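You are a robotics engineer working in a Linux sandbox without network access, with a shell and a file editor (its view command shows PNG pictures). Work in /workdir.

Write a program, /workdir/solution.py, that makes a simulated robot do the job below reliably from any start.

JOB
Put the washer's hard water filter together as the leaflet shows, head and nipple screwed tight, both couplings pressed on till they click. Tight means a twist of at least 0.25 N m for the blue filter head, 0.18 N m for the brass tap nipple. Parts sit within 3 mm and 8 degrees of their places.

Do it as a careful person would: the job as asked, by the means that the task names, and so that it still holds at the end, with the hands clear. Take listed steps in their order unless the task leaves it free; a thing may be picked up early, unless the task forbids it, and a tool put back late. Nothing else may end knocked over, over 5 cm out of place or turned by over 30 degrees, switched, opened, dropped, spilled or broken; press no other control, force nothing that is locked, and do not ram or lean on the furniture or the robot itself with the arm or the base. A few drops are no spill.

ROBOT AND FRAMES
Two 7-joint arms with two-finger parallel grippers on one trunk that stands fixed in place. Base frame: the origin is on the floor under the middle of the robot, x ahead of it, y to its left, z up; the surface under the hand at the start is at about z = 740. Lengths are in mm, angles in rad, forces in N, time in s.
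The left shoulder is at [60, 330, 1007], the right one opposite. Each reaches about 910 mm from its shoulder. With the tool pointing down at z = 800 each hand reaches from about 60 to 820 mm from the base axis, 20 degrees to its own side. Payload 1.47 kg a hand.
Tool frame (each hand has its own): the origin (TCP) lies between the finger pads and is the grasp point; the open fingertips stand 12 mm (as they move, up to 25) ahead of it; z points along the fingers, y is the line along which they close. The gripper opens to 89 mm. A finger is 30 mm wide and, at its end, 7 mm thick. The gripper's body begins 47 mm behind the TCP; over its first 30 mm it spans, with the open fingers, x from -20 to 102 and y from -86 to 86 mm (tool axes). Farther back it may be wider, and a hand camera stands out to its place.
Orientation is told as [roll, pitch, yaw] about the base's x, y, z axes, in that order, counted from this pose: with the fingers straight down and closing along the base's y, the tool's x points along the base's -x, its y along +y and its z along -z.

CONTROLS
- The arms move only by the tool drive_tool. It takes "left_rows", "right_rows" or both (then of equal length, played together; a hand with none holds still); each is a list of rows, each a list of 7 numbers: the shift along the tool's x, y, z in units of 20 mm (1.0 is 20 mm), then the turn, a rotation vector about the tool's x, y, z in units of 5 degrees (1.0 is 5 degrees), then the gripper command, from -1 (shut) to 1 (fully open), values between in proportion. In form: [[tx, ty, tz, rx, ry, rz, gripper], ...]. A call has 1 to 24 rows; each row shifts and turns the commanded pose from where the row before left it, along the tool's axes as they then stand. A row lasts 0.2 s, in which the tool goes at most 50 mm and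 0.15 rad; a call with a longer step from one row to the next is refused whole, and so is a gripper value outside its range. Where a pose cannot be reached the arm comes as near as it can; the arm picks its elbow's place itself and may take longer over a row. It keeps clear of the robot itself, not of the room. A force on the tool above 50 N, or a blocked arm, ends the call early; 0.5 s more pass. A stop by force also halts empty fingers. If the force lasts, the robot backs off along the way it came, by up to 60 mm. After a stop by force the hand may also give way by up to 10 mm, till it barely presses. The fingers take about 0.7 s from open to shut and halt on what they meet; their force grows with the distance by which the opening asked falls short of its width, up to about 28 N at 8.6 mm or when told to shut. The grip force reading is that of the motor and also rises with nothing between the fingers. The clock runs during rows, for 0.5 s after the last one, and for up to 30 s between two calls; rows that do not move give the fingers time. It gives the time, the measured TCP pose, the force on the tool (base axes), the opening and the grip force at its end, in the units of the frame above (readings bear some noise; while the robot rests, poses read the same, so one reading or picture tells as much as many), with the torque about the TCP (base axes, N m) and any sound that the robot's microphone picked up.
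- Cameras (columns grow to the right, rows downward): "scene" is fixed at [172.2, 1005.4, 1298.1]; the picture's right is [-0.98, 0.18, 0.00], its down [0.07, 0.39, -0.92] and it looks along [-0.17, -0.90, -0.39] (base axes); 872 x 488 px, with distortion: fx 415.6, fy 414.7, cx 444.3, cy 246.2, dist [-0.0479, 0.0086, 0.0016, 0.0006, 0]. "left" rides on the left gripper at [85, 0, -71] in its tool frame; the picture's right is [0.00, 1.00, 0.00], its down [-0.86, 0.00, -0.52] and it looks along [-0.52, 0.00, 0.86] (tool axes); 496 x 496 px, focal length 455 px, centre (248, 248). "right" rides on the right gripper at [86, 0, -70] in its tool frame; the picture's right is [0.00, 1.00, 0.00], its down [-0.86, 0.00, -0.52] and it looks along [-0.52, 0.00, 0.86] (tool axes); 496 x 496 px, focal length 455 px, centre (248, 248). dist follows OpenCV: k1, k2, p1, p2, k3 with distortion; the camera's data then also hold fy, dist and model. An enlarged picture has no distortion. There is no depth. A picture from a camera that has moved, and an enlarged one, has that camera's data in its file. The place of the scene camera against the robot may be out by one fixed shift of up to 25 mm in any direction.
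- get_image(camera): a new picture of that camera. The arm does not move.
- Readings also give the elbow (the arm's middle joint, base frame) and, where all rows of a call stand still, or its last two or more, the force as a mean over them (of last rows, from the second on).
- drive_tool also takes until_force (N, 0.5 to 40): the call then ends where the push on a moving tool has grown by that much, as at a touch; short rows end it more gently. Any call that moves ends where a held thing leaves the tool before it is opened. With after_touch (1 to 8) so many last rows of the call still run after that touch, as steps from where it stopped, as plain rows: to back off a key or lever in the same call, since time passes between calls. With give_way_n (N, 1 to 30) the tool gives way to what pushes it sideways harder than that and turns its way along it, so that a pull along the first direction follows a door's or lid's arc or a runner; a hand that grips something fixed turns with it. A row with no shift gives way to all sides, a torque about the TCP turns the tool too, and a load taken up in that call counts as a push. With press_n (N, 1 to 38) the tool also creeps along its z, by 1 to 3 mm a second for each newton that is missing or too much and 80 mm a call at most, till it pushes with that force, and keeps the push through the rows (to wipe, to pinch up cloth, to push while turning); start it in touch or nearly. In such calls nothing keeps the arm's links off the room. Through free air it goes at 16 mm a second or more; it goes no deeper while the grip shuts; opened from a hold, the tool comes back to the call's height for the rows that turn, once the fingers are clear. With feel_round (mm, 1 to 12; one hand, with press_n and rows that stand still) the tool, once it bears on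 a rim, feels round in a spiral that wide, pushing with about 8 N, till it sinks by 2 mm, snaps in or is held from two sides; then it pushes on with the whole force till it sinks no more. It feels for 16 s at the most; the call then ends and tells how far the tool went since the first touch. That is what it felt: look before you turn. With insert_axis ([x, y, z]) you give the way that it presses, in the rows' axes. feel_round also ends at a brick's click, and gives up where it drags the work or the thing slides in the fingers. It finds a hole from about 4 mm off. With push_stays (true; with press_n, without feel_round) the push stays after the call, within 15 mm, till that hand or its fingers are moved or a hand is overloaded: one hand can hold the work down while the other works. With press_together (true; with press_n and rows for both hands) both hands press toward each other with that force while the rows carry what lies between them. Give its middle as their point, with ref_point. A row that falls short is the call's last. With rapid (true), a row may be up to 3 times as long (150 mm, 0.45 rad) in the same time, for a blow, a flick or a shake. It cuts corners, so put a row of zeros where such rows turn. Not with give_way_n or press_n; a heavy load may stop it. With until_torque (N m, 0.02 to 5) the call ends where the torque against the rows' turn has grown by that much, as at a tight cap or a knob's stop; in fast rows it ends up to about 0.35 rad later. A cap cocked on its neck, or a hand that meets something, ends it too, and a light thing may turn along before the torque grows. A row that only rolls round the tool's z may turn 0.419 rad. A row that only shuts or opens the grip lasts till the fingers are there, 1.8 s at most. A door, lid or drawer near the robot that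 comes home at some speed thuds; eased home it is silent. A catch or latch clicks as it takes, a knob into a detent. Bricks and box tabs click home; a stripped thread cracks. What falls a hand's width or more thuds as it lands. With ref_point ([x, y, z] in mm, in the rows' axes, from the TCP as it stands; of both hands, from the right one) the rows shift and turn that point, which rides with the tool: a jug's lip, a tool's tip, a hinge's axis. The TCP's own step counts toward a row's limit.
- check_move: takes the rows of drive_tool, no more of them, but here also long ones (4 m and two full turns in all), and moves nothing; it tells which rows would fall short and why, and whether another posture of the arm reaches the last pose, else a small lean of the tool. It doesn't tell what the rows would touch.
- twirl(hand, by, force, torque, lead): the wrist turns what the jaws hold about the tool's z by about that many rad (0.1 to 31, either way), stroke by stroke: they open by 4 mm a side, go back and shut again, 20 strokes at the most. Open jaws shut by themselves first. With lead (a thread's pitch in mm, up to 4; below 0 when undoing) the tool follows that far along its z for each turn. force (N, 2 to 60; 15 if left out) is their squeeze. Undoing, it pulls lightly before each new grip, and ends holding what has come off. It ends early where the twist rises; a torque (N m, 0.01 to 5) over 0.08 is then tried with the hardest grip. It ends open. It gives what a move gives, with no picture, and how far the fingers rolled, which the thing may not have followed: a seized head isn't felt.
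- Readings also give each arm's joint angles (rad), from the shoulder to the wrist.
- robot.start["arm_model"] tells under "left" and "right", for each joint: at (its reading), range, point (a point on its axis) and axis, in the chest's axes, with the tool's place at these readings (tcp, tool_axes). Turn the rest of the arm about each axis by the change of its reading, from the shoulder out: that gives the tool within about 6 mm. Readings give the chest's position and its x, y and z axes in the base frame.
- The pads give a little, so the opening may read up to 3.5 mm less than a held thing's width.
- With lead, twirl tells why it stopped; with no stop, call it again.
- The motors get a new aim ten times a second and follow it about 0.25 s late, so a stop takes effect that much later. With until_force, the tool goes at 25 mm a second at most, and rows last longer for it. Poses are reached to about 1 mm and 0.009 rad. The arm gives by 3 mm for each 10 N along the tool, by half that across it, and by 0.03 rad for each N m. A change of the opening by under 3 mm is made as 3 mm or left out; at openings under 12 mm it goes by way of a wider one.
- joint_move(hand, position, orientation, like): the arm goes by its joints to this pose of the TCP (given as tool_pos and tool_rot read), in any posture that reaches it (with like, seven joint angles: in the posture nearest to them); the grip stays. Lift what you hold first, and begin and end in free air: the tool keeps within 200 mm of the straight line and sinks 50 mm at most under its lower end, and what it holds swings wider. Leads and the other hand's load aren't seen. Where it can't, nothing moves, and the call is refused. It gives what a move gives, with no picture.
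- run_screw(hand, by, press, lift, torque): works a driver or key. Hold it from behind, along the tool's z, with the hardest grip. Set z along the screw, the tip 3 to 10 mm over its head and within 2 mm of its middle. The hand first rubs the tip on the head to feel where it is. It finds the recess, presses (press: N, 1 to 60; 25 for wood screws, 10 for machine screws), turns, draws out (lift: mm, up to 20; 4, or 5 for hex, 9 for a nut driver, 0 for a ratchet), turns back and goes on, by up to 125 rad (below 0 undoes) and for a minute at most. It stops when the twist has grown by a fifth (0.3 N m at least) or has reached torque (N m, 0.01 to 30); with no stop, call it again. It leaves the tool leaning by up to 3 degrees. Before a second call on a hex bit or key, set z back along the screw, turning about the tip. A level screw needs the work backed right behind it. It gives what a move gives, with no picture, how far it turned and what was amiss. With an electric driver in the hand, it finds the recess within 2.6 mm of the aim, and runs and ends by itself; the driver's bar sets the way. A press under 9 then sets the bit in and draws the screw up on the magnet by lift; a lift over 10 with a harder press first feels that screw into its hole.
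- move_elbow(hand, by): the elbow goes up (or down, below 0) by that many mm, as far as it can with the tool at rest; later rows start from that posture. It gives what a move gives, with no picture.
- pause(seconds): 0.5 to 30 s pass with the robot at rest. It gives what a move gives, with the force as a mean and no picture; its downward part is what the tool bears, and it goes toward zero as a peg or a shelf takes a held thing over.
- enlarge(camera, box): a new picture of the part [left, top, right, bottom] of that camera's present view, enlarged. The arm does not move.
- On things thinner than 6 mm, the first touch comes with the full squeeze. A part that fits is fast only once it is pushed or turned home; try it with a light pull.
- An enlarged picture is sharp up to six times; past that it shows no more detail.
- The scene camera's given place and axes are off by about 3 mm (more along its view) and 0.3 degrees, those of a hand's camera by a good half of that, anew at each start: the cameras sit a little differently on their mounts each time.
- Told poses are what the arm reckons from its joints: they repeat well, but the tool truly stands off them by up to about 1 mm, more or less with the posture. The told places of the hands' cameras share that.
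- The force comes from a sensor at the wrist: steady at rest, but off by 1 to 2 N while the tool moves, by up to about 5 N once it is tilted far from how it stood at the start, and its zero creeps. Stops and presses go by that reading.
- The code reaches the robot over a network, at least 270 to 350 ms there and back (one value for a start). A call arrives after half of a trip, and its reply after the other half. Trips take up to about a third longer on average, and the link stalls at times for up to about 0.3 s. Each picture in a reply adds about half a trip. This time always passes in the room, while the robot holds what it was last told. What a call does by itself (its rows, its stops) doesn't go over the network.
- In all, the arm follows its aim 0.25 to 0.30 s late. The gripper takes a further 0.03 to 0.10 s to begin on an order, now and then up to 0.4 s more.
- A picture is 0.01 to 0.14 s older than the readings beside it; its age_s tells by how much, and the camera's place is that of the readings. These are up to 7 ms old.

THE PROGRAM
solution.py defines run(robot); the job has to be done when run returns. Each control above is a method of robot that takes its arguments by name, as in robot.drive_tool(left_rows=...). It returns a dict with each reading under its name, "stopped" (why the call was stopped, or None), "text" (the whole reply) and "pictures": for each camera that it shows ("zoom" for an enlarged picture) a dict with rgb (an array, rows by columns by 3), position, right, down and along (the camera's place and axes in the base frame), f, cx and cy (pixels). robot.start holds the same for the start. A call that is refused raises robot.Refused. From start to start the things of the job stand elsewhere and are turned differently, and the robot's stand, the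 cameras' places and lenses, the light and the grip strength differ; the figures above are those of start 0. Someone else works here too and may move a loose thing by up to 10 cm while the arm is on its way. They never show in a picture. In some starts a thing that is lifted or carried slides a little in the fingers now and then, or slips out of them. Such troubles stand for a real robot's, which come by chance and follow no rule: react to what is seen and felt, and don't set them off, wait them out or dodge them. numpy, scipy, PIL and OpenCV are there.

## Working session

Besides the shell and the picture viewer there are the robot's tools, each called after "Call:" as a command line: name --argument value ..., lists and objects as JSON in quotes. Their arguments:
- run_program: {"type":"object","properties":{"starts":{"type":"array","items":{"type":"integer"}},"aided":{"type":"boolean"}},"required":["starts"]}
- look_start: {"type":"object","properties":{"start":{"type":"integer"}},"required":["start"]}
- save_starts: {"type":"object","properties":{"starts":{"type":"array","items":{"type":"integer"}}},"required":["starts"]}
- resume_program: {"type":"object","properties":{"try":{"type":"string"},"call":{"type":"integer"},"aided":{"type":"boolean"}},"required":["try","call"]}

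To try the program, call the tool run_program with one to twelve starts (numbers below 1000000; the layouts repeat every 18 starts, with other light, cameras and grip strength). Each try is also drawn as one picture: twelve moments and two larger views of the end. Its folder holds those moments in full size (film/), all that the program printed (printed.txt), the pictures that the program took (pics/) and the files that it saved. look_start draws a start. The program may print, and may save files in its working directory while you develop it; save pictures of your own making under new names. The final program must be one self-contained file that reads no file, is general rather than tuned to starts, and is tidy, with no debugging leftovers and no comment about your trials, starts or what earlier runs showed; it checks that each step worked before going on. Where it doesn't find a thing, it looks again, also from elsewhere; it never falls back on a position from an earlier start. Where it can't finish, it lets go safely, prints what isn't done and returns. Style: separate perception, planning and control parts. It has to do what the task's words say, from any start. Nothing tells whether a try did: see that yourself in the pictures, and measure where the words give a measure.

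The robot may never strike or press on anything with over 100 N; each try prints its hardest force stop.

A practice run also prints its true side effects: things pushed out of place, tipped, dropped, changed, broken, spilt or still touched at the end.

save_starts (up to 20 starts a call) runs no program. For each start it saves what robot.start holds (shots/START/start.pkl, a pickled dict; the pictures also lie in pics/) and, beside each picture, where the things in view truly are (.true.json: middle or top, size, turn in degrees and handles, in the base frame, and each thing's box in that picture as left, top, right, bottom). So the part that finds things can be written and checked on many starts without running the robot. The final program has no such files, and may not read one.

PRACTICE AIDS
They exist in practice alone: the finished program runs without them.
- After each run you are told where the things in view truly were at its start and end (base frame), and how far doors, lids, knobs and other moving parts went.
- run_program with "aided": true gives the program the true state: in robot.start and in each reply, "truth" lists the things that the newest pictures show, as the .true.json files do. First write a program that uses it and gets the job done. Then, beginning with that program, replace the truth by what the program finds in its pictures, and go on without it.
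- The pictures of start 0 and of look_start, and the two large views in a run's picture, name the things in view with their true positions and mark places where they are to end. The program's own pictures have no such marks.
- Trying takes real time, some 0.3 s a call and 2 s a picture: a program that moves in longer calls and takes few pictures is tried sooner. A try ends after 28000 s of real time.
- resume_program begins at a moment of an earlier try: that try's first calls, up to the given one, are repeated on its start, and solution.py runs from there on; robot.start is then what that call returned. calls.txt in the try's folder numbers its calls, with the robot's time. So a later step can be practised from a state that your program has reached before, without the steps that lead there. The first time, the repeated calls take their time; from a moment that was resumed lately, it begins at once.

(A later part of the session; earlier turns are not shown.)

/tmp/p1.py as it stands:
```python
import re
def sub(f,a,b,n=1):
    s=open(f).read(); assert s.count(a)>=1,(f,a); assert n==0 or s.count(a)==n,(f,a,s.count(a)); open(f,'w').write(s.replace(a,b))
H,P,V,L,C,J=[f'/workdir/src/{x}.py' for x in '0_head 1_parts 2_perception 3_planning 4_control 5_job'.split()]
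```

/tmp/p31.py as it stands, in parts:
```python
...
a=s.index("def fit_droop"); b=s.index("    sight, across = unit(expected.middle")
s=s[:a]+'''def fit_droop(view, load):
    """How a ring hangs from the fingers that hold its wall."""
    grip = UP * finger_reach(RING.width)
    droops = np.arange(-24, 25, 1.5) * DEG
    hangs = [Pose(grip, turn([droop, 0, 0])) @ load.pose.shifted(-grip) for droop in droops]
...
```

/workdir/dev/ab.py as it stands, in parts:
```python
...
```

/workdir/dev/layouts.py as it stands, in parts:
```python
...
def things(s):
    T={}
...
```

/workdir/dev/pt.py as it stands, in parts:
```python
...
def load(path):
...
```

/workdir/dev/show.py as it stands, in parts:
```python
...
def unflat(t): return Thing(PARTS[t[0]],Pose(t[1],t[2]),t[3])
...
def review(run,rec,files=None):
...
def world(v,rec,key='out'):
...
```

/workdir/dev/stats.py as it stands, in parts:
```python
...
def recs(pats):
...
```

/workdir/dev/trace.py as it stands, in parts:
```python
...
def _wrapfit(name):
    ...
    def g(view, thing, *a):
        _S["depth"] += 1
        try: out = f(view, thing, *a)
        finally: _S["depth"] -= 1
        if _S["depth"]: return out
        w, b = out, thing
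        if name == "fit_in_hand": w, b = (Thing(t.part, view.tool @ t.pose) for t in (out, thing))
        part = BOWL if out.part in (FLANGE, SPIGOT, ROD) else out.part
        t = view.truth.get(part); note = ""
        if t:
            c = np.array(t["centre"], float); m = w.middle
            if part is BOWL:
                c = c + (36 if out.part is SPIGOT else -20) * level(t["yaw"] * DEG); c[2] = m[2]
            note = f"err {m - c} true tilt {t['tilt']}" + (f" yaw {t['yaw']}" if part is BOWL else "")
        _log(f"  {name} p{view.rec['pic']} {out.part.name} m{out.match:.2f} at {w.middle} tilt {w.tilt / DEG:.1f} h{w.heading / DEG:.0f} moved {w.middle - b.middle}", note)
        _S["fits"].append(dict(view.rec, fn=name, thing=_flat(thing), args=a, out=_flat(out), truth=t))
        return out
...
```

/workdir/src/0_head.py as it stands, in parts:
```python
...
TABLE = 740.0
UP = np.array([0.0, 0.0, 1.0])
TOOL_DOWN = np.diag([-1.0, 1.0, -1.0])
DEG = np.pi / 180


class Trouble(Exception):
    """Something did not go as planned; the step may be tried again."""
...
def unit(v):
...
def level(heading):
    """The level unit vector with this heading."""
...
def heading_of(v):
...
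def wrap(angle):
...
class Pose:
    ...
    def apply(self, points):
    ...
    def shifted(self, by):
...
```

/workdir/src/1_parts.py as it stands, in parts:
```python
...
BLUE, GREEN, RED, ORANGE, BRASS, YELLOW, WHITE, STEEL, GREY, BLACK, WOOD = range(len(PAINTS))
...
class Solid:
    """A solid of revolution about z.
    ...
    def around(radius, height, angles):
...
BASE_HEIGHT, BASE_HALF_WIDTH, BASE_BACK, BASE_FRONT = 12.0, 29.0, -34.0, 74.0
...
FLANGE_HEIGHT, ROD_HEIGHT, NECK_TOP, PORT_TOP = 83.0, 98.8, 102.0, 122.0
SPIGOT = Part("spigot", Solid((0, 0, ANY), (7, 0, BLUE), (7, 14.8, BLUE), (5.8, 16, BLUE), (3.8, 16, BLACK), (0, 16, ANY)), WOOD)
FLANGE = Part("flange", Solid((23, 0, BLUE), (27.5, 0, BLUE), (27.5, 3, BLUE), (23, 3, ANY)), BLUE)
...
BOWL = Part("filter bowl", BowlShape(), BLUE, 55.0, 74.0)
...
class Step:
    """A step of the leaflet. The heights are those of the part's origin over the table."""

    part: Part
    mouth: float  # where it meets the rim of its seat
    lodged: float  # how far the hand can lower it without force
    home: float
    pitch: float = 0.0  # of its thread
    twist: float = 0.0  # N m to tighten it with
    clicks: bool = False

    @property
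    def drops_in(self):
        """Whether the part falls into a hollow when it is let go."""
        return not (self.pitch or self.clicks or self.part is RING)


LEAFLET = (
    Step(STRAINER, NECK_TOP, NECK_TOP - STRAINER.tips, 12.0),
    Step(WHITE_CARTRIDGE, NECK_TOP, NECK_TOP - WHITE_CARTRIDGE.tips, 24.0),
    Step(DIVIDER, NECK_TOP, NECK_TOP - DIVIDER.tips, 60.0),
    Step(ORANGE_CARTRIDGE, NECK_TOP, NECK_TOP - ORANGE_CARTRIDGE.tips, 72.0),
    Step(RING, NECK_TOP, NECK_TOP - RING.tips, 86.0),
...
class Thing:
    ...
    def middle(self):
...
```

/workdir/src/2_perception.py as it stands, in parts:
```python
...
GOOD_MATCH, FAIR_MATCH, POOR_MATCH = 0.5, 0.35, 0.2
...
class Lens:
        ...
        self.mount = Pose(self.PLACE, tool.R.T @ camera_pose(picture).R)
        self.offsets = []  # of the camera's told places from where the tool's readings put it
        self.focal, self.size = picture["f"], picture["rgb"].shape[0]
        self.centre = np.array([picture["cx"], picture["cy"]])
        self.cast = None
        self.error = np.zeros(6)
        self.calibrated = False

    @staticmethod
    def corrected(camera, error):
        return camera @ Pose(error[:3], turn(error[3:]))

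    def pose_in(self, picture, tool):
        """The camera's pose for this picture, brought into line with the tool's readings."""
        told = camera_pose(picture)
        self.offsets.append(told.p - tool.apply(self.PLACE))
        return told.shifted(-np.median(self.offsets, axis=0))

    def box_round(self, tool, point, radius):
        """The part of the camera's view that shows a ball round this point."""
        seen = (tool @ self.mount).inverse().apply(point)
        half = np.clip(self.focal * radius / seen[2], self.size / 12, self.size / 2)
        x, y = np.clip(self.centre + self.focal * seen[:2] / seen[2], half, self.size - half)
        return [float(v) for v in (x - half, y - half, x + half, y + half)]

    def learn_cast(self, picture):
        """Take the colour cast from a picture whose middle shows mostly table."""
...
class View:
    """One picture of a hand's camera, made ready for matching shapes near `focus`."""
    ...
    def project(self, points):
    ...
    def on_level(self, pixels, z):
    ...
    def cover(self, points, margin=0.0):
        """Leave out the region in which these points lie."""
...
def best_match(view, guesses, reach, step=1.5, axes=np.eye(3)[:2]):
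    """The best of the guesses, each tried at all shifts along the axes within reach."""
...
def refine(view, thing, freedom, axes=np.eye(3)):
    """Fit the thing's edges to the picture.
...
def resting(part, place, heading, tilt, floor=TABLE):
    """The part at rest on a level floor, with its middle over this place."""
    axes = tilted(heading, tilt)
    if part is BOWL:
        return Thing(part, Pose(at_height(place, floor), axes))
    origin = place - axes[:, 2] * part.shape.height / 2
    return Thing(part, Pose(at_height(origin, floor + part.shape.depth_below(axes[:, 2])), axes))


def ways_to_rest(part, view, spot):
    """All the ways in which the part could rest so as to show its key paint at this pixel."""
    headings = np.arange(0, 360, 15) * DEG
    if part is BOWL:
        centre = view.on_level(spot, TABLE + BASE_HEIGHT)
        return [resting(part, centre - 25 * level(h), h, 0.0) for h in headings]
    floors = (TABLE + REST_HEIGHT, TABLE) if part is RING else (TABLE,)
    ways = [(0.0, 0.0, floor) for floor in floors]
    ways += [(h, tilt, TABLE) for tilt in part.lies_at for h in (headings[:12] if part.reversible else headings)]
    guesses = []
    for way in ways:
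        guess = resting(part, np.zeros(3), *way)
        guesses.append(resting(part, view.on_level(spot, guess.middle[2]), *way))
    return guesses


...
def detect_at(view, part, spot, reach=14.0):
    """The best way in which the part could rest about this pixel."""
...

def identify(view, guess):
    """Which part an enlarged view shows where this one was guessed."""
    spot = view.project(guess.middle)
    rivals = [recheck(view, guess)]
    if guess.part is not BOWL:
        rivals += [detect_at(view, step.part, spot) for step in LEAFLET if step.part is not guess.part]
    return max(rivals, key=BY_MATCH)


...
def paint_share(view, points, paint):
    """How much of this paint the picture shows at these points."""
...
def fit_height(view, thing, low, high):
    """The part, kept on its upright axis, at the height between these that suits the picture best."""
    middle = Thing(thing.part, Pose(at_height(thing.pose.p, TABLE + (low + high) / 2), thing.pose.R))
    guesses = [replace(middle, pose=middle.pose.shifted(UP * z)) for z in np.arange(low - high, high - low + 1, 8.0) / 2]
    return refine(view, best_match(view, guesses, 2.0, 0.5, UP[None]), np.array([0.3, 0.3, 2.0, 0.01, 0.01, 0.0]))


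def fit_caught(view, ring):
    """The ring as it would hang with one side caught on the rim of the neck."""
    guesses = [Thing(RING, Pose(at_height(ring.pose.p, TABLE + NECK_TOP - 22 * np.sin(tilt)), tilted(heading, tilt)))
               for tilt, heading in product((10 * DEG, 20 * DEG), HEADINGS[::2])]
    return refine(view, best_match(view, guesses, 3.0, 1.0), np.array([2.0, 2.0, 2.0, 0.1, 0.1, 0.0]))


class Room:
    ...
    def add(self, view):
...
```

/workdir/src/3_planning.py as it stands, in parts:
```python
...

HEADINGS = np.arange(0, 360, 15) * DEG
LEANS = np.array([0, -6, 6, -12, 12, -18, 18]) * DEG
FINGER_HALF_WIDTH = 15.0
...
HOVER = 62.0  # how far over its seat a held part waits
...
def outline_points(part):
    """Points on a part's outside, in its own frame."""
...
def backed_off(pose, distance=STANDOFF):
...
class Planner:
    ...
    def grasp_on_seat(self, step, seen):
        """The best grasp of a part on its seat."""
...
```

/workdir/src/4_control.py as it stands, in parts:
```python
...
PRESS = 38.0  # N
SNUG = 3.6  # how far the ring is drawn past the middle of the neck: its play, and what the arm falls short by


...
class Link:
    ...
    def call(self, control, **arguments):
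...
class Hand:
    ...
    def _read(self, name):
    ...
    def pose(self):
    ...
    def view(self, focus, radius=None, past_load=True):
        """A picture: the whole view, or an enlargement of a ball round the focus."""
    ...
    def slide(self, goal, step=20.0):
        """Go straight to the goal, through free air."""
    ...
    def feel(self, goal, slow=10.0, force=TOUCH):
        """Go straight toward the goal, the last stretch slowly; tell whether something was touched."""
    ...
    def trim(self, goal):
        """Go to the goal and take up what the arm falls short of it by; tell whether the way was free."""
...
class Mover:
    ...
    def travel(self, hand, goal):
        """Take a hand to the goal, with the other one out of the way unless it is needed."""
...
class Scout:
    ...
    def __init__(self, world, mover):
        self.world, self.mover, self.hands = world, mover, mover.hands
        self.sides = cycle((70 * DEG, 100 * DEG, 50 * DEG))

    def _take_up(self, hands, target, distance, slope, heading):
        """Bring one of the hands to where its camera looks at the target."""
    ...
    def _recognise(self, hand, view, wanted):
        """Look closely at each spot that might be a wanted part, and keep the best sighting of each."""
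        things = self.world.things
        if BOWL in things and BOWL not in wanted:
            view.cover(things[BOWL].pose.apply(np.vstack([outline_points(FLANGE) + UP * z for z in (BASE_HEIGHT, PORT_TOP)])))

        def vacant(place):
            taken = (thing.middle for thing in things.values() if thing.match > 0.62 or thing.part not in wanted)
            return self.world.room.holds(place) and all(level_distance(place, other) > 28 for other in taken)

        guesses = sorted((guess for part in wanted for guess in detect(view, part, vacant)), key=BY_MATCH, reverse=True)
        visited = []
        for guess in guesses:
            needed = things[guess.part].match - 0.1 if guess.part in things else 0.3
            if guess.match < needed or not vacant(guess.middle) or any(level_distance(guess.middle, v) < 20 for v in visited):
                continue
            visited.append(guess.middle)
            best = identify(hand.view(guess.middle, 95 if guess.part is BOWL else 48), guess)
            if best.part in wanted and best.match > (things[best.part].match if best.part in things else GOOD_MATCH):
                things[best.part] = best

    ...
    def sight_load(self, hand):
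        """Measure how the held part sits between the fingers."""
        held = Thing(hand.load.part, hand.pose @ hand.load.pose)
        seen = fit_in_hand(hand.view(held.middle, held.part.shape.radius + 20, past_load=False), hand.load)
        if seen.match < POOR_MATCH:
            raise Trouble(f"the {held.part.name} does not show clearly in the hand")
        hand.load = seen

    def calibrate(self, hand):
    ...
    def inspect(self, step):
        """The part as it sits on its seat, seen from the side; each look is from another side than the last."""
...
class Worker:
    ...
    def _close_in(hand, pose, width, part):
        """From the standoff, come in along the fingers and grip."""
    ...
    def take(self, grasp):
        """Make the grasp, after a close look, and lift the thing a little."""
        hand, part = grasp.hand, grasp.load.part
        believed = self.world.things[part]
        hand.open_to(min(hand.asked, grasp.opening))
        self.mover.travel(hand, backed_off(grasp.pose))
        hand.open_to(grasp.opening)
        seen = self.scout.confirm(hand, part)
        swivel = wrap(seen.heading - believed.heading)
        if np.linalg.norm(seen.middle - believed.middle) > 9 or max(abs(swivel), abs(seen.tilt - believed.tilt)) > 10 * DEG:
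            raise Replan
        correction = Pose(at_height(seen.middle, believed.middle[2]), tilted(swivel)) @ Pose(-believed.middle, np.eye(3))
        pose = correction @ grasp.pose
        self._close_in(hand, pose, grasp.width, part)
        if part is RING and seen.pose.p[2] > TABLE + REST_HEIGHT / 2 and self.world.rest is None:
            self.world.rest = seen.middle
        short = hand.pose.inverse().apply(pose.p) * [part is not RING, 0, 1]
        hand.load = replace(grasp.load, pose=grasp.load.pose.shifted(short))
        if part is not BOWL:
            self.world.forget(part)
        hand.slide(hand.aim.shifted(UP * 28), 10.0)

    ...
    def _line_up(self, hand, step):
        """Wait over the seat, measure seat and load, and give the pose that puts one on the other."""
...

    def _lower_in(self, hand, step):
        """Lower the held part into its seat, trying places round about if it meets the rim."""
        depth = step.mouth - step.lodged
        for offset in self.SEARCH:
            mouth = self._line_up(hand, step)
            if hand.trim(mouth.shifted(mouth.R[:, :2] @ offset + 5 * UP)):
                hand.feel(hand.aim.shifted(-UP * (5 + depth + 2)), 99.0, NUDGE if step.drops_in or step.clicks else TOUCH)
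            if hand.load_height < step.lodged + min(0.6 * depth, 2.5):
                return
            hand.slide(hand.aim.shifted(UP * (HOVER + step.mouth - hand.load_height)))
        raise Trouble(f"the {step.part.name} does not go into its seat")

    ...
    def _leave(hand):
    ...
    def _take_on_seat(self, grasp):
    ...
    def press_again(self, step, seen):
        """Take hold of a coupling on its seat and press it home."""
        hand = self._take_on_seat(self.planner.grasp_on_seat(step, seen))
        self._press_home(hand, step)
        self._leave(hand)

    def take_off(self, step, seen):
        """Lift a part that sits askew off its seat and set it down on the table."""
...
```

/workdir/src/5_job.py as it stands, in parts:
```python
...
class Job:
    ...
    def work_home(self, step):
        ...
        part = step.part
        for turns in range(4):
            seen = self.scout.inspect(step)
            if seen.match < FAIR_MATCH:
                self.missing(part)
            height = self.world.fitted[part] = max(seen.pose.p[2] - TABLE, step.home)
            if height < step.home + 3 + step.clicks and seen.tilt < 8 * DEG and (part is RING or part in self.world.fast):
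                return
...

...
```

View /tmp/a.png

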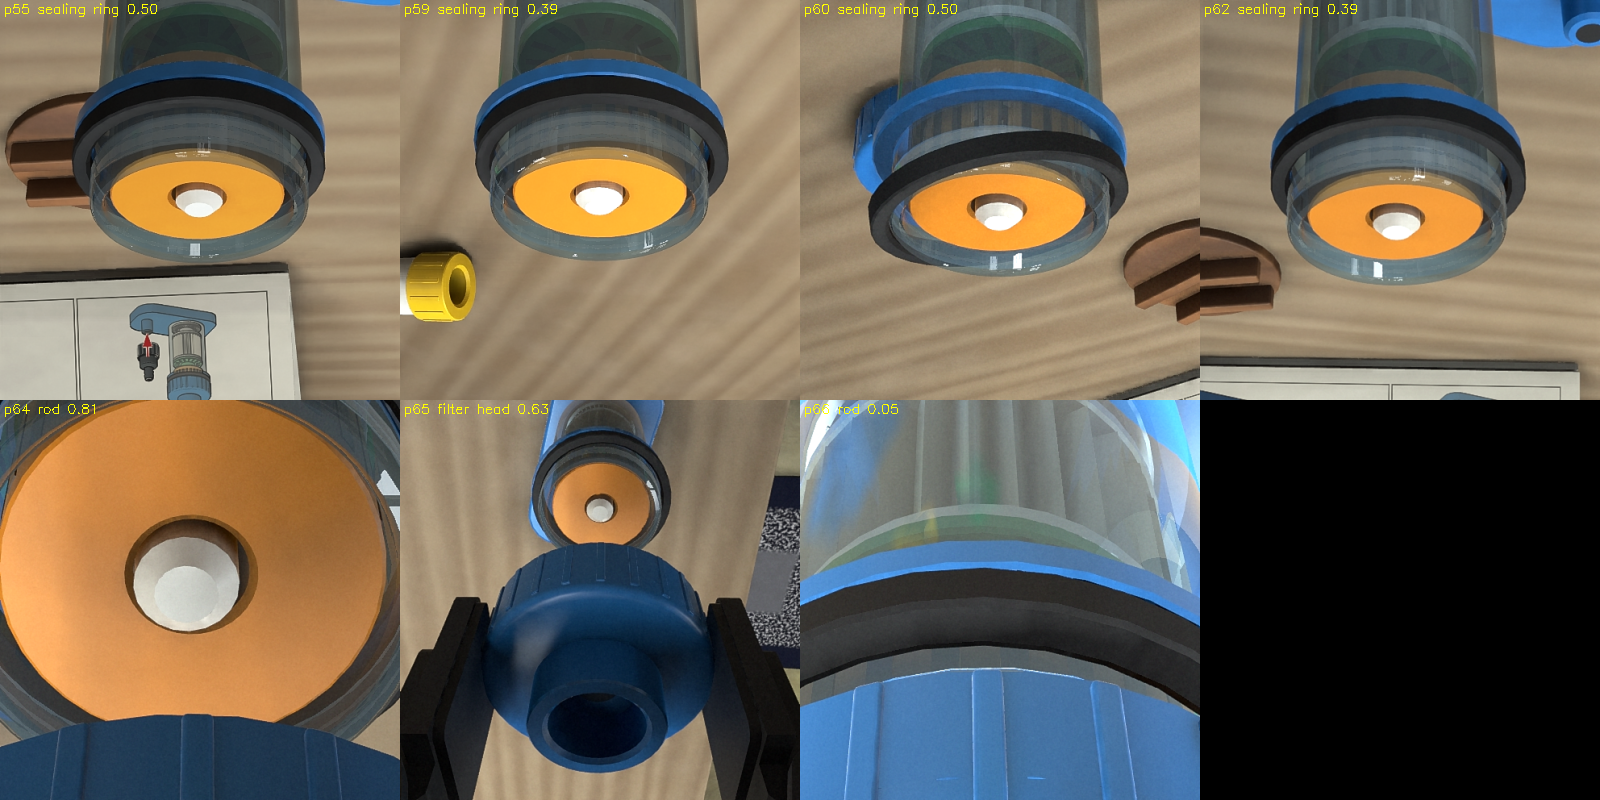

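```bash
cd /workdir; cat > /tmp/r1.py <<'E'
exec(open('/workdir/dev/stats.py').read().rsplit("if __name__",1)[0])
for run,F,r in recs(['021_*','022_*','024_*','029_*']):
    if r['fn']!='fit_height' or r['out'][0]!='sealing ring' or not r['truth']: continue
    try: v=review(run,r,F)
    except Exception as e: print(run,e); continue
    seat=unflat(r['thing']); a=fit_height(v,seat,*r['args']); b=fit_caught(v,seat)
    def tone(t,sel):
        P=t.pose.apply(Solid.around(25.6,5.0,np.arange(0,360,6)*DEG)); P=P[sel(P)]
        px=np.clip(np.round(v.project(P)).astype(int),0,495); return np.median(v.rgb[px[:,1],px[:,0],1])
    hi=tone(b,lambda P:P[:,2]>np.percentile(P[:,2],70)); d=lambda P:np.linalg.norm(P-v.eye,axis=1)
    near=tone(a,lambda P:d(P)<np.percentile(d(P),50))
    P=b.pose.apply(Solid.around(25.6,5.0,np.arange(0,360,6)*DEG)); P=P[P[:,2]>np.percentile(P[:,2],70)]
    print(run[-11:],r['pic'],'true',r['truth']['centre'][2],r['truth']['tilt'],f'| flat {a.match:.2f} z{a.middle[2]:.0f} | caught {b.match:.2f} z{b.middle[2]:.0f} t{b.tilt/DEG:.0f} dh{wrap(b.heading-heading_of(v.eye-b.middle))/DEG:.0f} hi {hi:.0f} near {near:.0f} black {paint_share(v,P,BLACK):.2f}')
E
python3 /tmp/r1.py
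```

```text
Traceback (most recent call last):
  File "/tmp/r1.py", line 6, in <module>
    seat=unflat(r['thing']); a=fit_height(v,seat,*r['args']); b=fit_caught(v,seat)
                                                                ~~~~~~~~~~^^^^^^^^
  File "2_perception", line 418, in fit_caught
NameError: name 'HEADINGS' is not defined
```

```bash
cd /workdir; cat > /tmp/e.py <<'E'
exec(open('/tmp/p1.py').read())
sub(L,'HEADINGS = np.arange(0, 360, 15) * DEG\n','')
sub(H,'DEG = np.pi / 180\n','DEG = np.pi / 180\nHEADINGS = np.arange(0, 360, 15) * DEG\n')
sub(V,'''    headings = np.arange(0, 360, 15) * DEG
    if part is BOWL:
        centre = view.on_level(spot, TABLE + BASE_HEIGHT)
        return [resting(part, centre - 25 * level(h), h, 0.0) for h in headings]''','''    if part is BOWL:
        centre = view.on_level(spot, TABLE + BASE_HEIGHT)
        return [resting(part, centre - 25 * level(h), h, 0.0) for h in HEADINGS]''')
sub(V,'(headings[:12] if part.reversible else headings)','(HEADINGS[:12] if part.reversible else HEADINGS)')
E
python3 /tmp/e.py; python3 /tmp/r1.py
```

```text
/022_start0 86 true 828.0 0 | flat 0.50 z829 | caught 0.40 z836 t20 dh4 hi 141 near 68 black 0.00
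/022_start1 54 true 838.0 21 | flat 0.35 z831 | caught 0.55 z838 t20 dh-145 hi 65 near 76 black 0.81
/022_start5 61 true 828.0 0 | flat 0.51 z829 | caught 0.39 z838 t23 dh37 hi 155 near 64 black 0.00
/022_start8 52 true 837.0 13 | flat 0.49 z838 | caught 0.57 z840 t10 dh-83 hi 67 near 63 black 0.71
024_start31 65 true 837.0 19 | flat 0.41 z842 | caught 0.66 z836 t19 dh-86 hi 61 near 91 black 1.00
024_start31 67 true 828.0 0 | flat 0.50 z829 | caught 0.39 z836 t20 dh19 hi 149 near 64 black 0.00
024_start32 56 true 838.0 21 | flat 0.41 z829 | caught 0.79 z838 t22 dh4 hi 79 near 73 black 0.79
024_start32 58 true 742.0 180 | flat 0.28 z831 | caught 0.25 z836 t23 dh-86 hi 152 near 84 black 0.21
024_start33 59 true 828.0 0 | flat 0.48 z828 | caught 0.38 z836 t20 dh36 hi 157 near 67 black 0.00
024_start34 63 true 838.0 17 | flat 0.48 z838 | caught 0.56 z841 t10 dh125 hi 57 near 70 black 0.78
024_start34 65 true 828.0 0 | flat 0.45 z829 | caught 0.44 z837 t25 dh36 hi 154 near 62 black 0.00
024_start35 68 true 838.0 19 | flat 0.33 z832 | caught 0.57 z836 t19 dh-145 hi 65 near 85 black 0.79
024_start35 70 true 828.0 0 | flat 0.48 z828 | caught 0.39 z837 t23 dh6 hi 146 near 68 black 0.28
024_start36 54 true 838.0 22 | flat 0.38 z832 | caught 0.62 z837 t21 dh-116 hi 72 near 75 black 0.95
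024_start36 56 true 828.0 0 | flat 0.45 z828 | caught 0.39 z837 t19 dh34 hi 151 near 68 black 0.00
024_start37 54 true 838.0 19 | flat 0.40 z842 | caught 0.70 z838 t18 dh-84 hi 63 near 130 black 0.90
024_start37 56 true 837.0 16 | flat 0.42 z842 | caught 0.54 z840 t10 dh-114 hi 64 near 71 black 0.78
024_start37 58 true 838.0 15 | flat 0.45 z842 | caught 0.65 z839 t12 dh-84 hi 65 near 75 black 0.99
024_start37 60 true 828.0 0 | flat 0.50 z828 | caught 0.40 z837 t19 dh6 hi 165 near 65 black 0.00
024_start38 52 true 838.0 18 | flat 0.43 z832 | caught 0.71 z837 t19 dh-25 hi 77 near 55 black 0.69
024_start38 54 true 838.0 22 | flat 0.30 z832 | caught 0.57 z837 t21 dh-146 hi 66 near 103 black 0.76
024_start38 56 true 837.0 16 | flat 0.32 z832 | caught 0.49 z841 t10 dh-146 hi 66 near 103 black 0.84
024_start38 58 true 828.0 0 | flat 0.50 z828 | caught 0.42 z837 t17 dh34 hi 148 near 68 black 0.05
029_start39 54 true 828.0 0 | flat 0.49 z829 | caught 0.46 z837 t21 dh65 hi 88 near 61 black 0.11
029_start40 56 true 828.0 0 | flat 0.48 z828 | caught 0.40 z836 t20 dh64 hi 155 near 61 black 0.06
029_start41 60 true 836.0 12 | flat 0.43 z837 | caught 0.50 z840 t10 dh-85 hi 73 near 50 black 0.53
029_start41 62 true 828.0 0 | flat 0.48 z828 | caught 0.39 z837 t19 dh-40 hi 156 near 66 black 0.00
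029_start42 64 true 828.0 0 | flat 0.47 z828 | caught 0.40 z836 t22 dh34 hi 166 near 64 black 0.00
029_start43 57 true 828.0 0 | flat 0.48 z827 | caught 0.41 z836 t18 dh35 hi 163 near 70 black 0.00
029_start44 55 true 828.0 0 | flat 0.48 z828 | caught 0.39 z838 t19 dh50 hi 161 near 66 black 0.00
029_start45 60 true 828.0 0 | flat 0.51 z830 | caught 0.41 z836 t19 dh49 hi 154 near 63 black 0.08
029_start46 57 true 828.0 0 | flat 0.46 z828 | caught 0.39 z836 t21 dh-6 hi 158 near 71 black 0.00
029_start47 55 true 828.0 0 | flat 0.49 z829 | caught 0.50 z837 t22 dh7 hi 190 near 64 black 0.24
029_start47 57 true 828.0 0 | flat 0.49 z829 | caught 0.49 z837 t22 dh6 hi 191 near 65 black 0.21
029_start47 59 true 828.0 0 | flat 0.49 z829 | caught 0.39 z837 t19 dh42 hi 161 near 64 black 0.00
029_start48 57 true 828.0 0 | flat 0.49 z827 | caught 0.41 z836 t23 dh35 hi 151 near 67 black 0.01
029_start54 59 true 828.0 0 | flat 0.48 z828 | caught 0.38 z837 t24 dh36 hi 153 near 68 black 0.00
029_start56 54 true 828.0 0 | flat 0.51 z830 | caught 0.40 z836 t19 dh5 hi 153 near 64 black 0.05
```

```bash
cd /workdir; cat > /tmp/e.py <<'E'
exec(open('/tmp/p1.py').read())
sub(V,'''    return refine(view, best_match(view, guesses, 3.0, 1.0), np.array([2.0, 2.0, 2.0, 0.1, 0.1, 0.0]))
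''','''    caught = refine(view, best_match(view, guesses, 3.0, 1.0), np.array([2.0, 2.0, 2.0, 0.1, 0.1, 0.0]))
    top = caught.pose.apply(Solid.around(25.6, 5.0, np.arange(0, 360, 6) * DEG))
    high_side = top[top[:, 2] > np.percentile(top[:, 2], 70)]
    return caught if paint_share(view, high_side, BLACK) > 0.4 else replace(caught, match=0.0)
''')
sub(V,'''    return refine(view, best_match(view, guesses, 2.0, 0.5, UP[None]), np.array([0.3, 0.3, 2.0, 0.01, 0.01, 0.0]))''',
'''    up_and_across = np.array([UP, unit(np.cross(UP, view.eye - middle.middle))])
    return refine(view, best_match(view, guesses, 3.0, 0.5, up_and_across), np.array([0.3, 0.3, 2.0, 0.01, 0.01, 0.0]))''')
sub(V,'''def identify(view, guess):
    """Which part an enlarged view shows where this one was guessed."""''','''def identify(view, guess, parts):
    """Which of the parts an enlarged view shows where this one was guessed."""''')
sub(V,'[detect_at(view, step.part, spot) for step in LEAFLET if step.part is not guess.part]','[detect_at(view, part, spot) for part in parts if part is not guess.part]')
sub(C,'''        things = self.world.things
        if BOWL in things and BOWL not in wanted:
            view.cover(things[BOWL].pose.apply(np.vstack([outline_points(FLANGE) + UP * z for z in (BASE_HEIGHT, PORT_TOP)])))

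        def vacant(place):
            taken = (thing.middle for thing in things.values() if thing.match > 0.62 or thing.part not in wanted)
''','''        things, spigot = self.world.things, []
        loose = [step.part for step in LEAFLET if step.part not in self.world.fitted]
        if BOWL in things and BOWL not in wanted:
            view.cover(things[BOWL].pose.apply(np.vstack([outline_points(FLANGE) + UP * z for z in (BASE_HEIGHT, PORT_TOP)])))
            spigot.append(self.world.seat(SPIGOT, BASE_HEIGHT).middle)

        def vacant(place):
            taken = spigot + [thing.middle for thing in things.values() if thing.match > 0.62 or thing.part not in wanted]
''')
sub(C,'95 if guess.part is BOWL else 48), guess)','95 if guess.part is BOWL else 48), guess, loose)')
sub(C,'''        """Measure how the held part sits between the fingers."""''','''        """Measure how the held part sits between the fingers; if that fails, it is to be gripped anew, once."""''')
sub(C,'''        if seen.match < POOR_MATCH:
            raise Trouble(f"the {held.part.name} does not show clearly in the hand")
        hand.load = seen
''','''        if seen.match > POOR_MATCH:
            hand.load = seen
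        elif held.part not in self.hard_to_see:
            self.hard_to_see.add(held.part)
            raise Trouble(f"the {held.part.name} does not show clearly in the hand")
''')
sub(C,'''        self.sides = cycle((70 * DEG, 100 * DEG, 50 * DEG))
''','''        self.sides = cycle((70 * DEG, 100 * DEG, 50 * DEG))
        self.hard_to_see = set()
''')
sub(C,'''    @property
    def slack(self):''','''    def weigh(self):
        """The downward pull on the wrist."""
        self.link.call("pause", seconds=0.5)
        return -float(self._read("wrist_force")[2])

    @property
    def slack(self):''')
sub(C,'''SNUG = 3.6  # how far the ring is drawn past the middle of the neck: its play, and what the arm falls short by
''','''BOWL_WEIGHT = 2.4  # N, with what is in it
SNUG = 3.6  # how far the ring is drawn back against the neck
''')
sub(C,'''    def _lower_in(self, hand, step):''','''    @staticmethod
    def _lift_off(hand, unladen, height):
        """Lift the held part off its seat and tell whether it came; if the bowl hangs on, that is set down again."""
        hand.slide(hand.aim.shifted(UP * 7), 3.0)
        if hand.weigh() > unladen + 0.55 * BOWL_WEIGHT:
            hand.feel(hand.aim.shifted(-UP * 14), 99.0)
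            return False
        hand.slide(hand.aim.shifted(UP * (height - hand.load_height)), 10.0)
        return True

    def _lower_in(self, hand, step):''')
sub(C,'''            mouth = self._line_up(hand, step)
            if hand.trim(mouth.shifted''','''            mouth = self._line_up(hand, step)
            unladen = hand.weigh()
            if hand.trim(mouth.shifted''')
sub(C,'''            if hand.load_height < step.lodged + min(0.6 * depth, 2.5):
                return
            hand.slide(hand.aim.shifted(UP * (HOVER + step.mouth - hand.load_height)))
''','''            if hand.load_height < step.lodged + min(0.6 * depth, 2.5) or not self._lift_off(hand, unladen, step.mouth + HOVER):
                return
''')
sub(C,'''        self.mover.travel(hand, backed_off(grasp.pose))
        self._close_in(hand, grasp.pose, grasp.width, grasp.load.part)
        hand.load = grasp.load
        return hand
''','''        self.mover.travel(hand, backed_off(grasp.pose))
        unladen = hand.weigh()
        self._close_in(hand, grasp.pose, grasp.width, grasp.load.part)
        hand.load = grasp.load
        return hand, unladen
''')
sub(C,'''        hand = self._take_on_seat(self.planner.grasp_on_seat(step, seen))
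        self._press_home''','''        hand, _ = self._take_on_seat(self.planner.grasp_on_seat(step, seen))
        self._press_home''')
sub(C,'''        hand = self._take_on_seat(self.planner.grasp_on_seat(step, seen))
        del self.world.fitted[step.part]
        self.world.fast.discard(step.part)
        hand.slide(hand.aim.shifted(UP * 45), 5.0)
''','''        hand, unladen = self._take_on_seat(self.planner.grasp_on_seat(step, seen))
        if not self._lift_off(hand, unladen, step.mouth + 40):
            self._leave(hand)
            return
        del self.world.fitted[step.part]
        self.world.fast.discard(step.part)
''')
sub(J,'''            seen = self.scout.inspect(step)
            if seen.match < FAIR_MATCH:
''','''            seen = self.scout.inspect(step)
            if seen.match < FAIR_MATCH:
                seen = self.scout.inspect(step)
            if seen.match < FAIR_MATCH:
''')
E
python3 /tmp/e.py; sed -i 's/o=globals()\[fn\](v,unflat(r\[.thing.\]),\*r\[.args.\])/o=globals()[fn](v,unflat(r["thing"]),*(r["args"] if fn!="identify" else [[s.part for s in LEAFLET]]))/' dev/ab.py; sed -i 's/thing=_flat(thing), args=a,/thing=_flat(thing), args=() if name == "identify" else a,/' dev/trace.py; python3 dev/ab.py "fn=='fit_height'" '024_*' '029_*' | grep -v "other.*ring"
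```

```text
  other 024_start31 121 fit_height grey coupling 0.23 -> grey coupling 0.38 [-5.4  1.  17.7] [-2.2  1.7  2. ]
  other 024_start34 108 fit_height grey coupling 0.26 -> grey coupling 0.58 [-6.2  2.6 -4.4] [-2.2  2.4  2.1]
  other 024_start35 114 fit_height grey coupling 0.53 -> grey coupling 0.54 [-3.5  2.2  3.5] [-3.2  2.6  3.8]
  other 024_start38 142 fit_height grey coupling 0.07 -> grey coupling 0.06 [-128.8   52.6   28.9] [-127.1   53.6   26.7]
filter head fit_height up 40 med 0.74-> 0.74 min 0.69-> 0.69/33p64 0.7/32p67 0.71/31p76 err 1.28/2.5 -> 1.30/2.5
grey coupling fit_height up 15 med 0.58-> 0.59 min 0.35-> 0.54/33p118 0.56/31p123 0.56/35p116 err 2.28/4.0 -> 2.26/4.2
sealing ring fit_height up 28 med 0.48-> 0.48 min 0.32-> 0.34/38p56 0.4/31p65 0.41/37p54 err 1.92/4.9 -> 1.99/7.5
tap nipple fit_height up 39 med 0.72-> 0.72 min 0.65-> 0.65/34p90 0.65/37p91 0.65/46p90 err 1.23/4.1 -> 1.23/4.0
yellow coupling fit_height up 17 med 0.62-> 0.71 min 0.46-> 0.61/38p94 0.62/39p89 0.63/54p95 err 1.12/2.0 -> 1.13/2.0
```

```bash
cd /workdir; grep -hE "TROUBLE" runs/02[249]_*/log.txt | sed -E 's/^ *[0-9]+ +[0-9.]+ //' | cut -c1-100 | sort | uniq -c | sort -rn; grep -B3 -A1 "has slipped" runs/02[249]_*/log.txt | sed -E 's/ T \[[^]]*\]//; s/runs.//; s/.log.txt//' | cut -c1-170
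```

```text
     12 TROUBLE NoWay no clear way for the left hand
     11 TROUBLE Trouble the filter bowl is nowhere to be seen
      8 TROUBLE Replan 
      8 TROUBLE NoWay no clear way for the right hand
      6 TROUBLE Trouble the yellow coupling does not show clearly in the hand
      6 TROUBLE Trouble the fingers missed the grey coupling
      5 TROUBLE Trouble the filter bowl is not where it was
      3 TROUBLE Trouble the spigot does not show clearly
      3 TROUBLE Trouble the sealing ring has slipped
      3 TROUBLE Trouble the fingers missed the sealing ring
      3 TROUBLE Trouble stopped (right hand): the arm was blocked (forearm on something outside); the comman
      2 TROUBLE Trouble the yellow coupling is not where it was
      2 TROUBLE Trouble the grey coupling is not on its seat
      2 TROUBLE Trouble the grey coupling has slipped
      2 TROUBLE Trouble the fingers missed the filter bowl
      2 TROUBLE NoWay no way to fit the grey coupling
      1 TROUBLE Trouble the white cartridge is not where it was
      1 TROUBLE Trouble the white cartridge does not go into its seat
      1 TROUBLE Trouble the tap nipple has slipped
      1 TROUBLE Trouble the tap nipple does not go into its seat
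      1 TROUBLE Trouble the sealing ring is nowhere to be seen
      1 TROUBLE Trouble the screen washer is not where it was
      1 TROUBLE Trouble the orange cartridge has slipped
      1 TROUBLE Trouble the flange does not show clearly
      1 TROUBLE Trouble the fingers missed the white cartridge
      1 TROUBLE Trouble the fingers missed the screen washer
      1 TROUBLE Trouble the filter head has slipped
      1 TROUBLE Trouble the filter bowl has slipped
      1 TROUBLE Trouble stopped in row 3 (right hand): the held thing left the tool; the commanded pose is n
      1 TROUBLE Trouble stopped (right hand): the arm was blocked; the commanded pose is now the measured on
      1 TROUBLE Hidden the tap nipple does not show clearly
022_start0- 217  373.6     R rows3 g26 [393.6, 39.7, 804.8] h135 l0 F [-0.1, 0.0, 0.1] o 31.2 
022_start0- 217  373.6 SEAT right orange cartridge
022_start0- 218  374.5     R joint [393.8, 39.8, 804.9] h135 l0 dq0.18 F [-0.3, 0.0, 0.1] o 26.0 stopped (right hand): the held thing left the tool; the commanded pose is
022_start0: 218  374.5 TROUBLE Trouble the orange cartridge has slipped
022_start0- 218  374.5 MAKE_SAFE
--
022_start3- 144  265.3     L rows10 g19 f5 [571.4, 9.9, 779.6] h-0 l0 F [-0.2, -0.2, -0.1] o 19.2 
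022_start3- 145  266.6     L rows1 g5 [571.4, 9.9, 779.7] h-0 l0 F [-0.3, -0.2, -0.1] o 8.0 
022_start3- 146  268.0     L rows3 g5 [571.4, 9.7, 807.4] h-0 l0 F [-0.1, -0.6, -0.3] o 4.4 stopped in row 3 (left hand): the held thing left the tool; the commanded pose
022_start3: 146  268.0 TROUBLE Trouble the sealing ring has slipped
022_start3- 146  268.0 MAKE_SAFE
--
022_start3- 160  296.7     L rows3 g5 [571.0, 10.4, 807.5] h0 l0 F [-0.2, -0.2, -0.3] o 8.0 
022_start3- 160  296.7 SEAT left sealing ring
022_start3- 161  298.7     L joint [360.2, -0.4, 930.6] h-5 l1 dq0.13 F [-0.2, -0.2, -0.2] o 4.0 heard: thud | stopped (left hand): the held thing left the tool; the comm
022_start3: 161  298.7 TROUBLE Trouble the sealing ring has slipped
022_start3- 161  298.7 MAKE_SAFE
--
022_start5- 148  275.7     R rows10 g19 f5 [728.9, -19.3, 779.1] h120 l10 F [-0.3, 0.0, 0.4] o 18.3 
022_start5- 149  276.9     R rows1 g5 [729.3, -19.1, 779.9] h120 l10 F [0.0, -0.3, 2.2] o 6.9 
022_start5- 150  278.3     R rows3 g5 [729.3, -19.5, 806.0] h120 l10 F [0.1, 0.2, 0.4] o 4.1 stopped in row 3 (right hand): the held thing left the tool; the commanded po
022_start5: 150  278.3 TROUBLE Trouble the sealing ring has slipped
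022_start5- 150  278.3 MAKE_SAFE
--
024_start34- 393  940.6     L rows10 g40 f5 [528.4, -101.9, 785.1] h45 l18 F [0.8, -0.9, 0.4] o 40.3 
024_start34- 394  942.0     L rows1 g11 [528.6, -101.7, 785.2] h45 l18 F [1.0, -0.8, 0.4] o 22.3 
024_start34- 395  943.7     L rows3 g11 [529.1, -101.0, 813.4] h45 l18 F [0.8, -0.4, 0.3] o 11.5 stopped in row 3 (left hand): the held thing left the tool; the commanded
024_start34: 395  943.7 TROUBLE Trouble the grey coupling has slipped
024_start34- 395  943.7 MAKE_SAFE
--
024_start38- 461  966.6     L rows1 g11 [466.8, 186.6, 819.9] h75 l28 F [0.4, 0.4, -1.2] o 21.7 
024_start38- 462  968.7     L rows10 g11 f12 [467.2, 187.1, 818.0] h75 l28 F [0.0, 1.1, -0.2] o 21.7 stopped in row 7 (
024_start38- 463  970.1     L rows3 g11 [466.7, 187.5, 878.0] h75 l28 F [0.3, 0.2, -0.9] o 11.2 stopped in row 3 (left hand): the held thing left the tool; the commanded 
024_start38: 463  970.1 TROUBLE Trouble the grey coupling has slipped
024_start38- 463  970.1 MAKE_SAFE
--
029_start40- 263  600.2 REFUSED joint_move right [ 600.  -236.4  875. ] [ -0.   57.2 -90. ] [-0.2  0.5  0.   1.8  1.   1.3 -2.3] it found no way there; nothing moved
029_start40- 263  600.2 REFUSED joint_move right [ 600.  -236.4  925. ] [ -0.   57.2 -90. ] [-0.2  0.4  0.   1.8  1.   1.4 -2.2] it found no way there; nothing moved
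029_start40- 264  603.4     R joint [605.7, -225.1, 833.0] h-90 l30 dq0.03 F [-0.4, -0.6, 0.1] o 17.1 stopped (right hand): the held thing left the tool; the commanded po
029_start40: 264  603.4 TROUBLE Trouble the tap nipple has slipped
029_start40- 264  603.4 MAKE_SAFE
--
029_start41-  34   85.7     R rows3 g44 [707.7, -194.2, 863.8] h-31 l0 F [-0.1, 0.0, -1.4] o 54.5 
029_start41-  34   85.7 SET_DOWN right filter bowl@[540.  40. 791.] t0 h75
029_start41-  35   88.2     R joint [666.6, -107.4, 904.5] h30 l0 dq1.94 F [0.1, 0.9, 0.6] o 43.9 stopped (right hand): the held thing left the tool; the commanded pose i
029_start41:  35   88.2 TROUBLE Trouble the filter bowl has slipped
029_start41-  35   88.2 MAKE_SAFE
--
029_start48- 171  352.1     R rows3 g44 [488.6, -447.4, 793.4] h75 l0 F [-0.1, 0.1, -0.5] o 54.7 
029_start48- 171  352.1 SEAT right filter head
029_start48- 172  354.7     R joint [446.7, 136.2, 928.4] h76 l0 dq0.02 F [0.0, 0.5, -0.6] o 43.5 stopped (right hand): the held thing left the tool; the commanded pose i
029_start48: 172  354.7 TROUBLE Trouble the filter head has slipped
029_start48- 172  354.7 MAKE_SAFE
```

```bash
cd /workdir; grep -h -B2 -A4 -E "rod m0\.[0-4]" runs/029_start46/log.txt runs/024_start33/log.txt | sed -E 's/ T \[[^]]*\]//' | cut -c1-170; grep -E "NoWay" runs/029*/log.txt | cut -c1-120 | grep -v start41; grep -h "rod m" runs/029*/log.txt | awk '{print $6}' | sort | uniq -c | head -12 | tr '\n' ' '; python3 dev/show.py 029_start46 34 35 36 024_start33 47 -s 300
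```

```text
  77  161.4   fit_landmark p33 rod m0.83 at [ 417.4 -139.6  840.3] tilt 0.0 h55 moved [ 0.1  0.1 -0. ] err [-2.4 -1.   0. ] true tilt 0 yaw 56.0
  78  166.5     L joint [418.7, -138.6, 893.7] h0 l0 dq0.00 F [0.3, -0.5, 0.2] o 88.7 
  79  166.5   fit_landmark p34 rod m0.26 at [ 415.8 -136.   840.3] tilt 0.0 h55 moved [-1.6  3.6 -0. ] err [-4.   2.6  0. ] true tilt 0 yaw 56.0
  80  166.5   recheck p35 filter bowl m0.77 at [ 420.9 -139.7  791. ] tilt 0.0 h56 moved [ 3.5 -0.  -0. ] err [ 1.1 -1.1  0. ] true tilt 0 yaw 56.0
  81  166.5   fit_landmark p36 rod m0.74 at [ 421.1 -139.7  840.3] tilt 0.0 h56 moved [ 0.2 -0.1 -0. ] err [ 1.3 -1.1  0. ] true tilt 0 yaw 56.0
  82  170.6     L joint [418.8, -138.7, 967.4] h-0 l0 dq0.01 F [0.4, -0.4, 0.1] o 88.7 
  83  170.6   fit_landmark p37 rod m0.76 at [ 420.9 -139.7  840.3] tilt 0.0 h56 moved [-0.2 -0.  -0. ] err [ 1.1 -1.1  0. ] true tilt 0 yaw 56.0
--
 115  222.9     L rows1 g89 [439.6, 76.6, 949.1] h0 l0 F [-0.1, -0.5, -0.5] o 88.8 
 116  224.1     L joint [445.9, 76.2, 934.8] h0 l3 dq0.07 F [0.0, -0.5, -0.7] o 88.8 
 117  224.1   fit_landmark p45 rod m0.35 at [436.8  75.  840.3] tilt 0.0 h75 moved [-1.3 -2.4 -0. ] err [-2.  -3.7  0. ] true tilt 0 yaw 75.0
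 118  224.1   recheck p46 filter bowl m0.68 at [437.7  77.2 791. ] tilt 0.0 h75 moved [-0.5 -0.2 -0. ] err [-1.2 -1.5  0. ] true tilt 0 yaw 75.0
 119  224.1   fit_landmark p47 rod m0.34 at [436.8  74.6 840.3] tilt 0.0 h75 moved [-0.9 -2.7 -0. ] err [-2.  -4.1  0. ] true tilt 0 yaw 75.0
 119  224.1 PEER green divider (True, True) ([441.0, 76.0, 847.0], 3)
 119  224.1 TAMP green divider
 120  227.6     L rows1 g13 [445.9, 76.2, 935.0] h-0 l3 F [0.0, -0.6, -0.6] o 12.3 
 121  228.8     L joint [438.0, 77.6, 943.4] h0 l0 dq0.07 F [-0.2, -0.8, -0.6] o 12.3 
runs/029_start47/log.txt: 319  791.0 TROUBLE NoWay no clear way for the right hand
      1 m0.05       1 m0.26       1 m0.52       1 m0.54       2 m0.57       1 m0.59       1 m0.61       1 m0.62       1 m0.63       2 m0.64       3 m0.66       5 m0.67 
```

View /tmp/a.png

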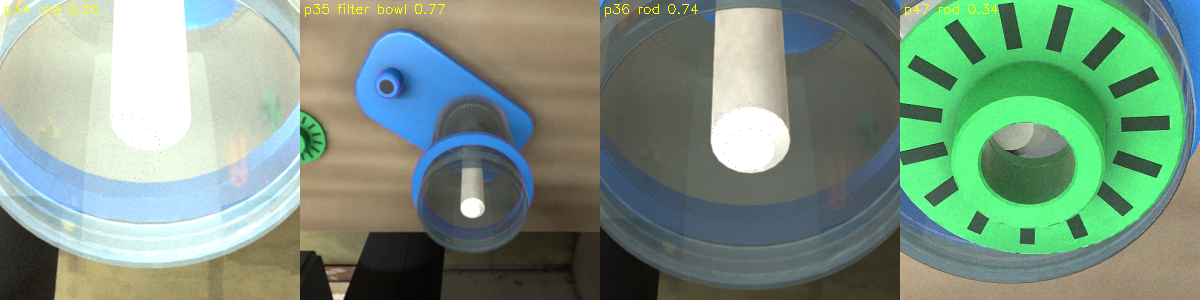

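```bash
cd /workdir; cat > /tmp/r2.py <<'E'
exec(open('/workdir/dev/stats.py').read().rsplit("if __name__",1)[0])
S=defaultdict(list)
def bal(self,rgb):
    sample = rgb[::4, ::4]
    hue, chroma, light = cv2.split(cv2.cvtColor(sample, cv2.COLOR_RGB2HSV))
    wood = (self.clear[::4, ::4] > 0) & (hue > 25) & (hue < 50) & (chroma > 0.2) & (chroma < 0.4) & (light > 40)
    self.lv=(np.percentile(light[wood], 60) if wood.mean()>0.05 else np.nan, wood.mean(), np.mean(light)); return rgb
View._balanced=bal
for run,F,r in recs(['029_*']):
    v=review(run,r,F); S[run[-2:],tuple(np.round(r['cast'],2))].append(v.lv+(r['pic'],))
for k,v in S.items():
    a=np.array(v); ok=np.isfinite(a[:,0]); print(k[0],np.array(k[1]),len(a),'none',(~ok).sum(),'first',a[ok][0,0].round(),np.percentile(a[ok,0],[0,5,50,95,100]).round(),'low share',a[ok][np.argmin(a[ok,0])].round(2))
E
python3 /tmp/r2.py
```

```text
39 [0.99 1.   1.02] 36 none 6 first 130.0 [ 95.  97. 115. 128. 130.] low share [95.04  0.58 88.09 40.  ]
39 [1.03 1.   0.98] 54 none 2 first 104.0 [ 94.  98. 119. 147. 152.] low share [93.72  0.82 85.75 90.  ]
40 [0.99 1.   1.  ] 40 none 1 first 128.0 [ 92. 122. 146. 182. 185.] low share [91.85  0.06 77.03 99.  ]
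40 [0.97 1.   0.98] 66 none 4 first 131.0 [ 99. 106. 142. 170. 172.] low share [99.3   0.9  91.43 66.  ]
41 [0.98 1.   0.95] 34 none 10 first 143.0 [ 96. 100. 120. 142. 143.] low share [95.9   0.8  94.34 46.  ]
41 [1.   1.   0.96] 83 none 6 first 120.0 [102. 106. 126. 146. 157.] low share [102.16   0.08  94.19  28.  ]
42 [1.01 1.   0.93] 42 none 2 first 167.0 [119. 123. 167. 192. 200.] low share [119.1    0.1  108.24  39.  ]
42 [0.99 1.   0.93] 53 none 3 first 164.0 [116. 126. 161. 180. 182.] low share [115.83   0.6  120.89  45.  ]
43 [1.02 1.   0.99] 45 none 3 first 170.0 [ 89. 119. 159. 179. 194.] low share [ 89.03   0.1  105.71  41.  ]
43 [1.02 1.   0.97] 44 none 5 first 147.0 [112. 113. 141. 172. 184.] low share [112.13   0.06  96.64  25.  ]
44 [1.   1.   0.97] 30 none 2 first 133.0 [ 80. 101. 131. 145. 157.] low share [80.34  0.86 91.59  9.  ]
44 [0.97 1.   1.02] 63 none 4 first 131.0 [ 67.  96. 123. 144. 149.] low share [ 66.6    0.11 128.97  49.  ]
45 [1.   1.   1.05] 65 none 5 first 158.0 [105. 118. 144. 168. 186.] low share [104.84   0.07 144.92  57.  ]
45 [1.   1.   1.07] 37 none 6 first 140.0 [109. 111. 127. 157. 164.] low share [108.57   0.68  99.93  24.  ]
46 [1.04 1.   0.96] 44 none 3 first 139.0 [ 56.  92. 127. 158. 182.] low share [56.41  0.09 89.16 34.  ]
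46 [1.02 1.   0.97] 59 none 2 first 123.0 [ 83.  95. 122. 142. 179.] low share [82.79  0.83 87.61 91.  ]
47 [1.01 1.   0.99] 39 none 2 first 134.0 [105. 110. 143. 163. 165.] low share [104.81   0.72  89.36  31.  ]
47 [1.01 1.   1.  ] 60 none 6 first 143.0 [ 88.  98. 120. 147. 157.] low share [87.96  0.85 85.69 74.  ]
48 [1.   1.   0.93] 45 none 3 first 128.0 [ 94. 104. 128. 155. 158.] low share [94.    0.16 81.74 31.  ]
48 [1.02 1.   0.95] 48 none 8 first 92.0 [ 59.  69.  91. 111. 116.] low share [59.27  0.95 58.42 14.  ]
54 [1.   1.   0.94] 40 none 5 first 121.0 [ 77.  99. 121. 136. 141.] low share [77.34  0.73 71.39  7.  ]
54 [1.05 1.   0.89] 58 none 4 first 111.0 [ 78.  84. 106. 128. 139.] low share [77.51  0.85 75.91 18.  ]
56 [1.07 1.   0.93] 50 none 2 first 124.0 [ 80.  89. 110. 131. 134.] low share [ 80.26   0.11 110.45  48.  ]
56 [0.95 1.   0.98] 40 none 7 first 103.0 [ 78.  82. 104. 125. 129.] low share [78.01  0.75 80.91 14.  ]
```

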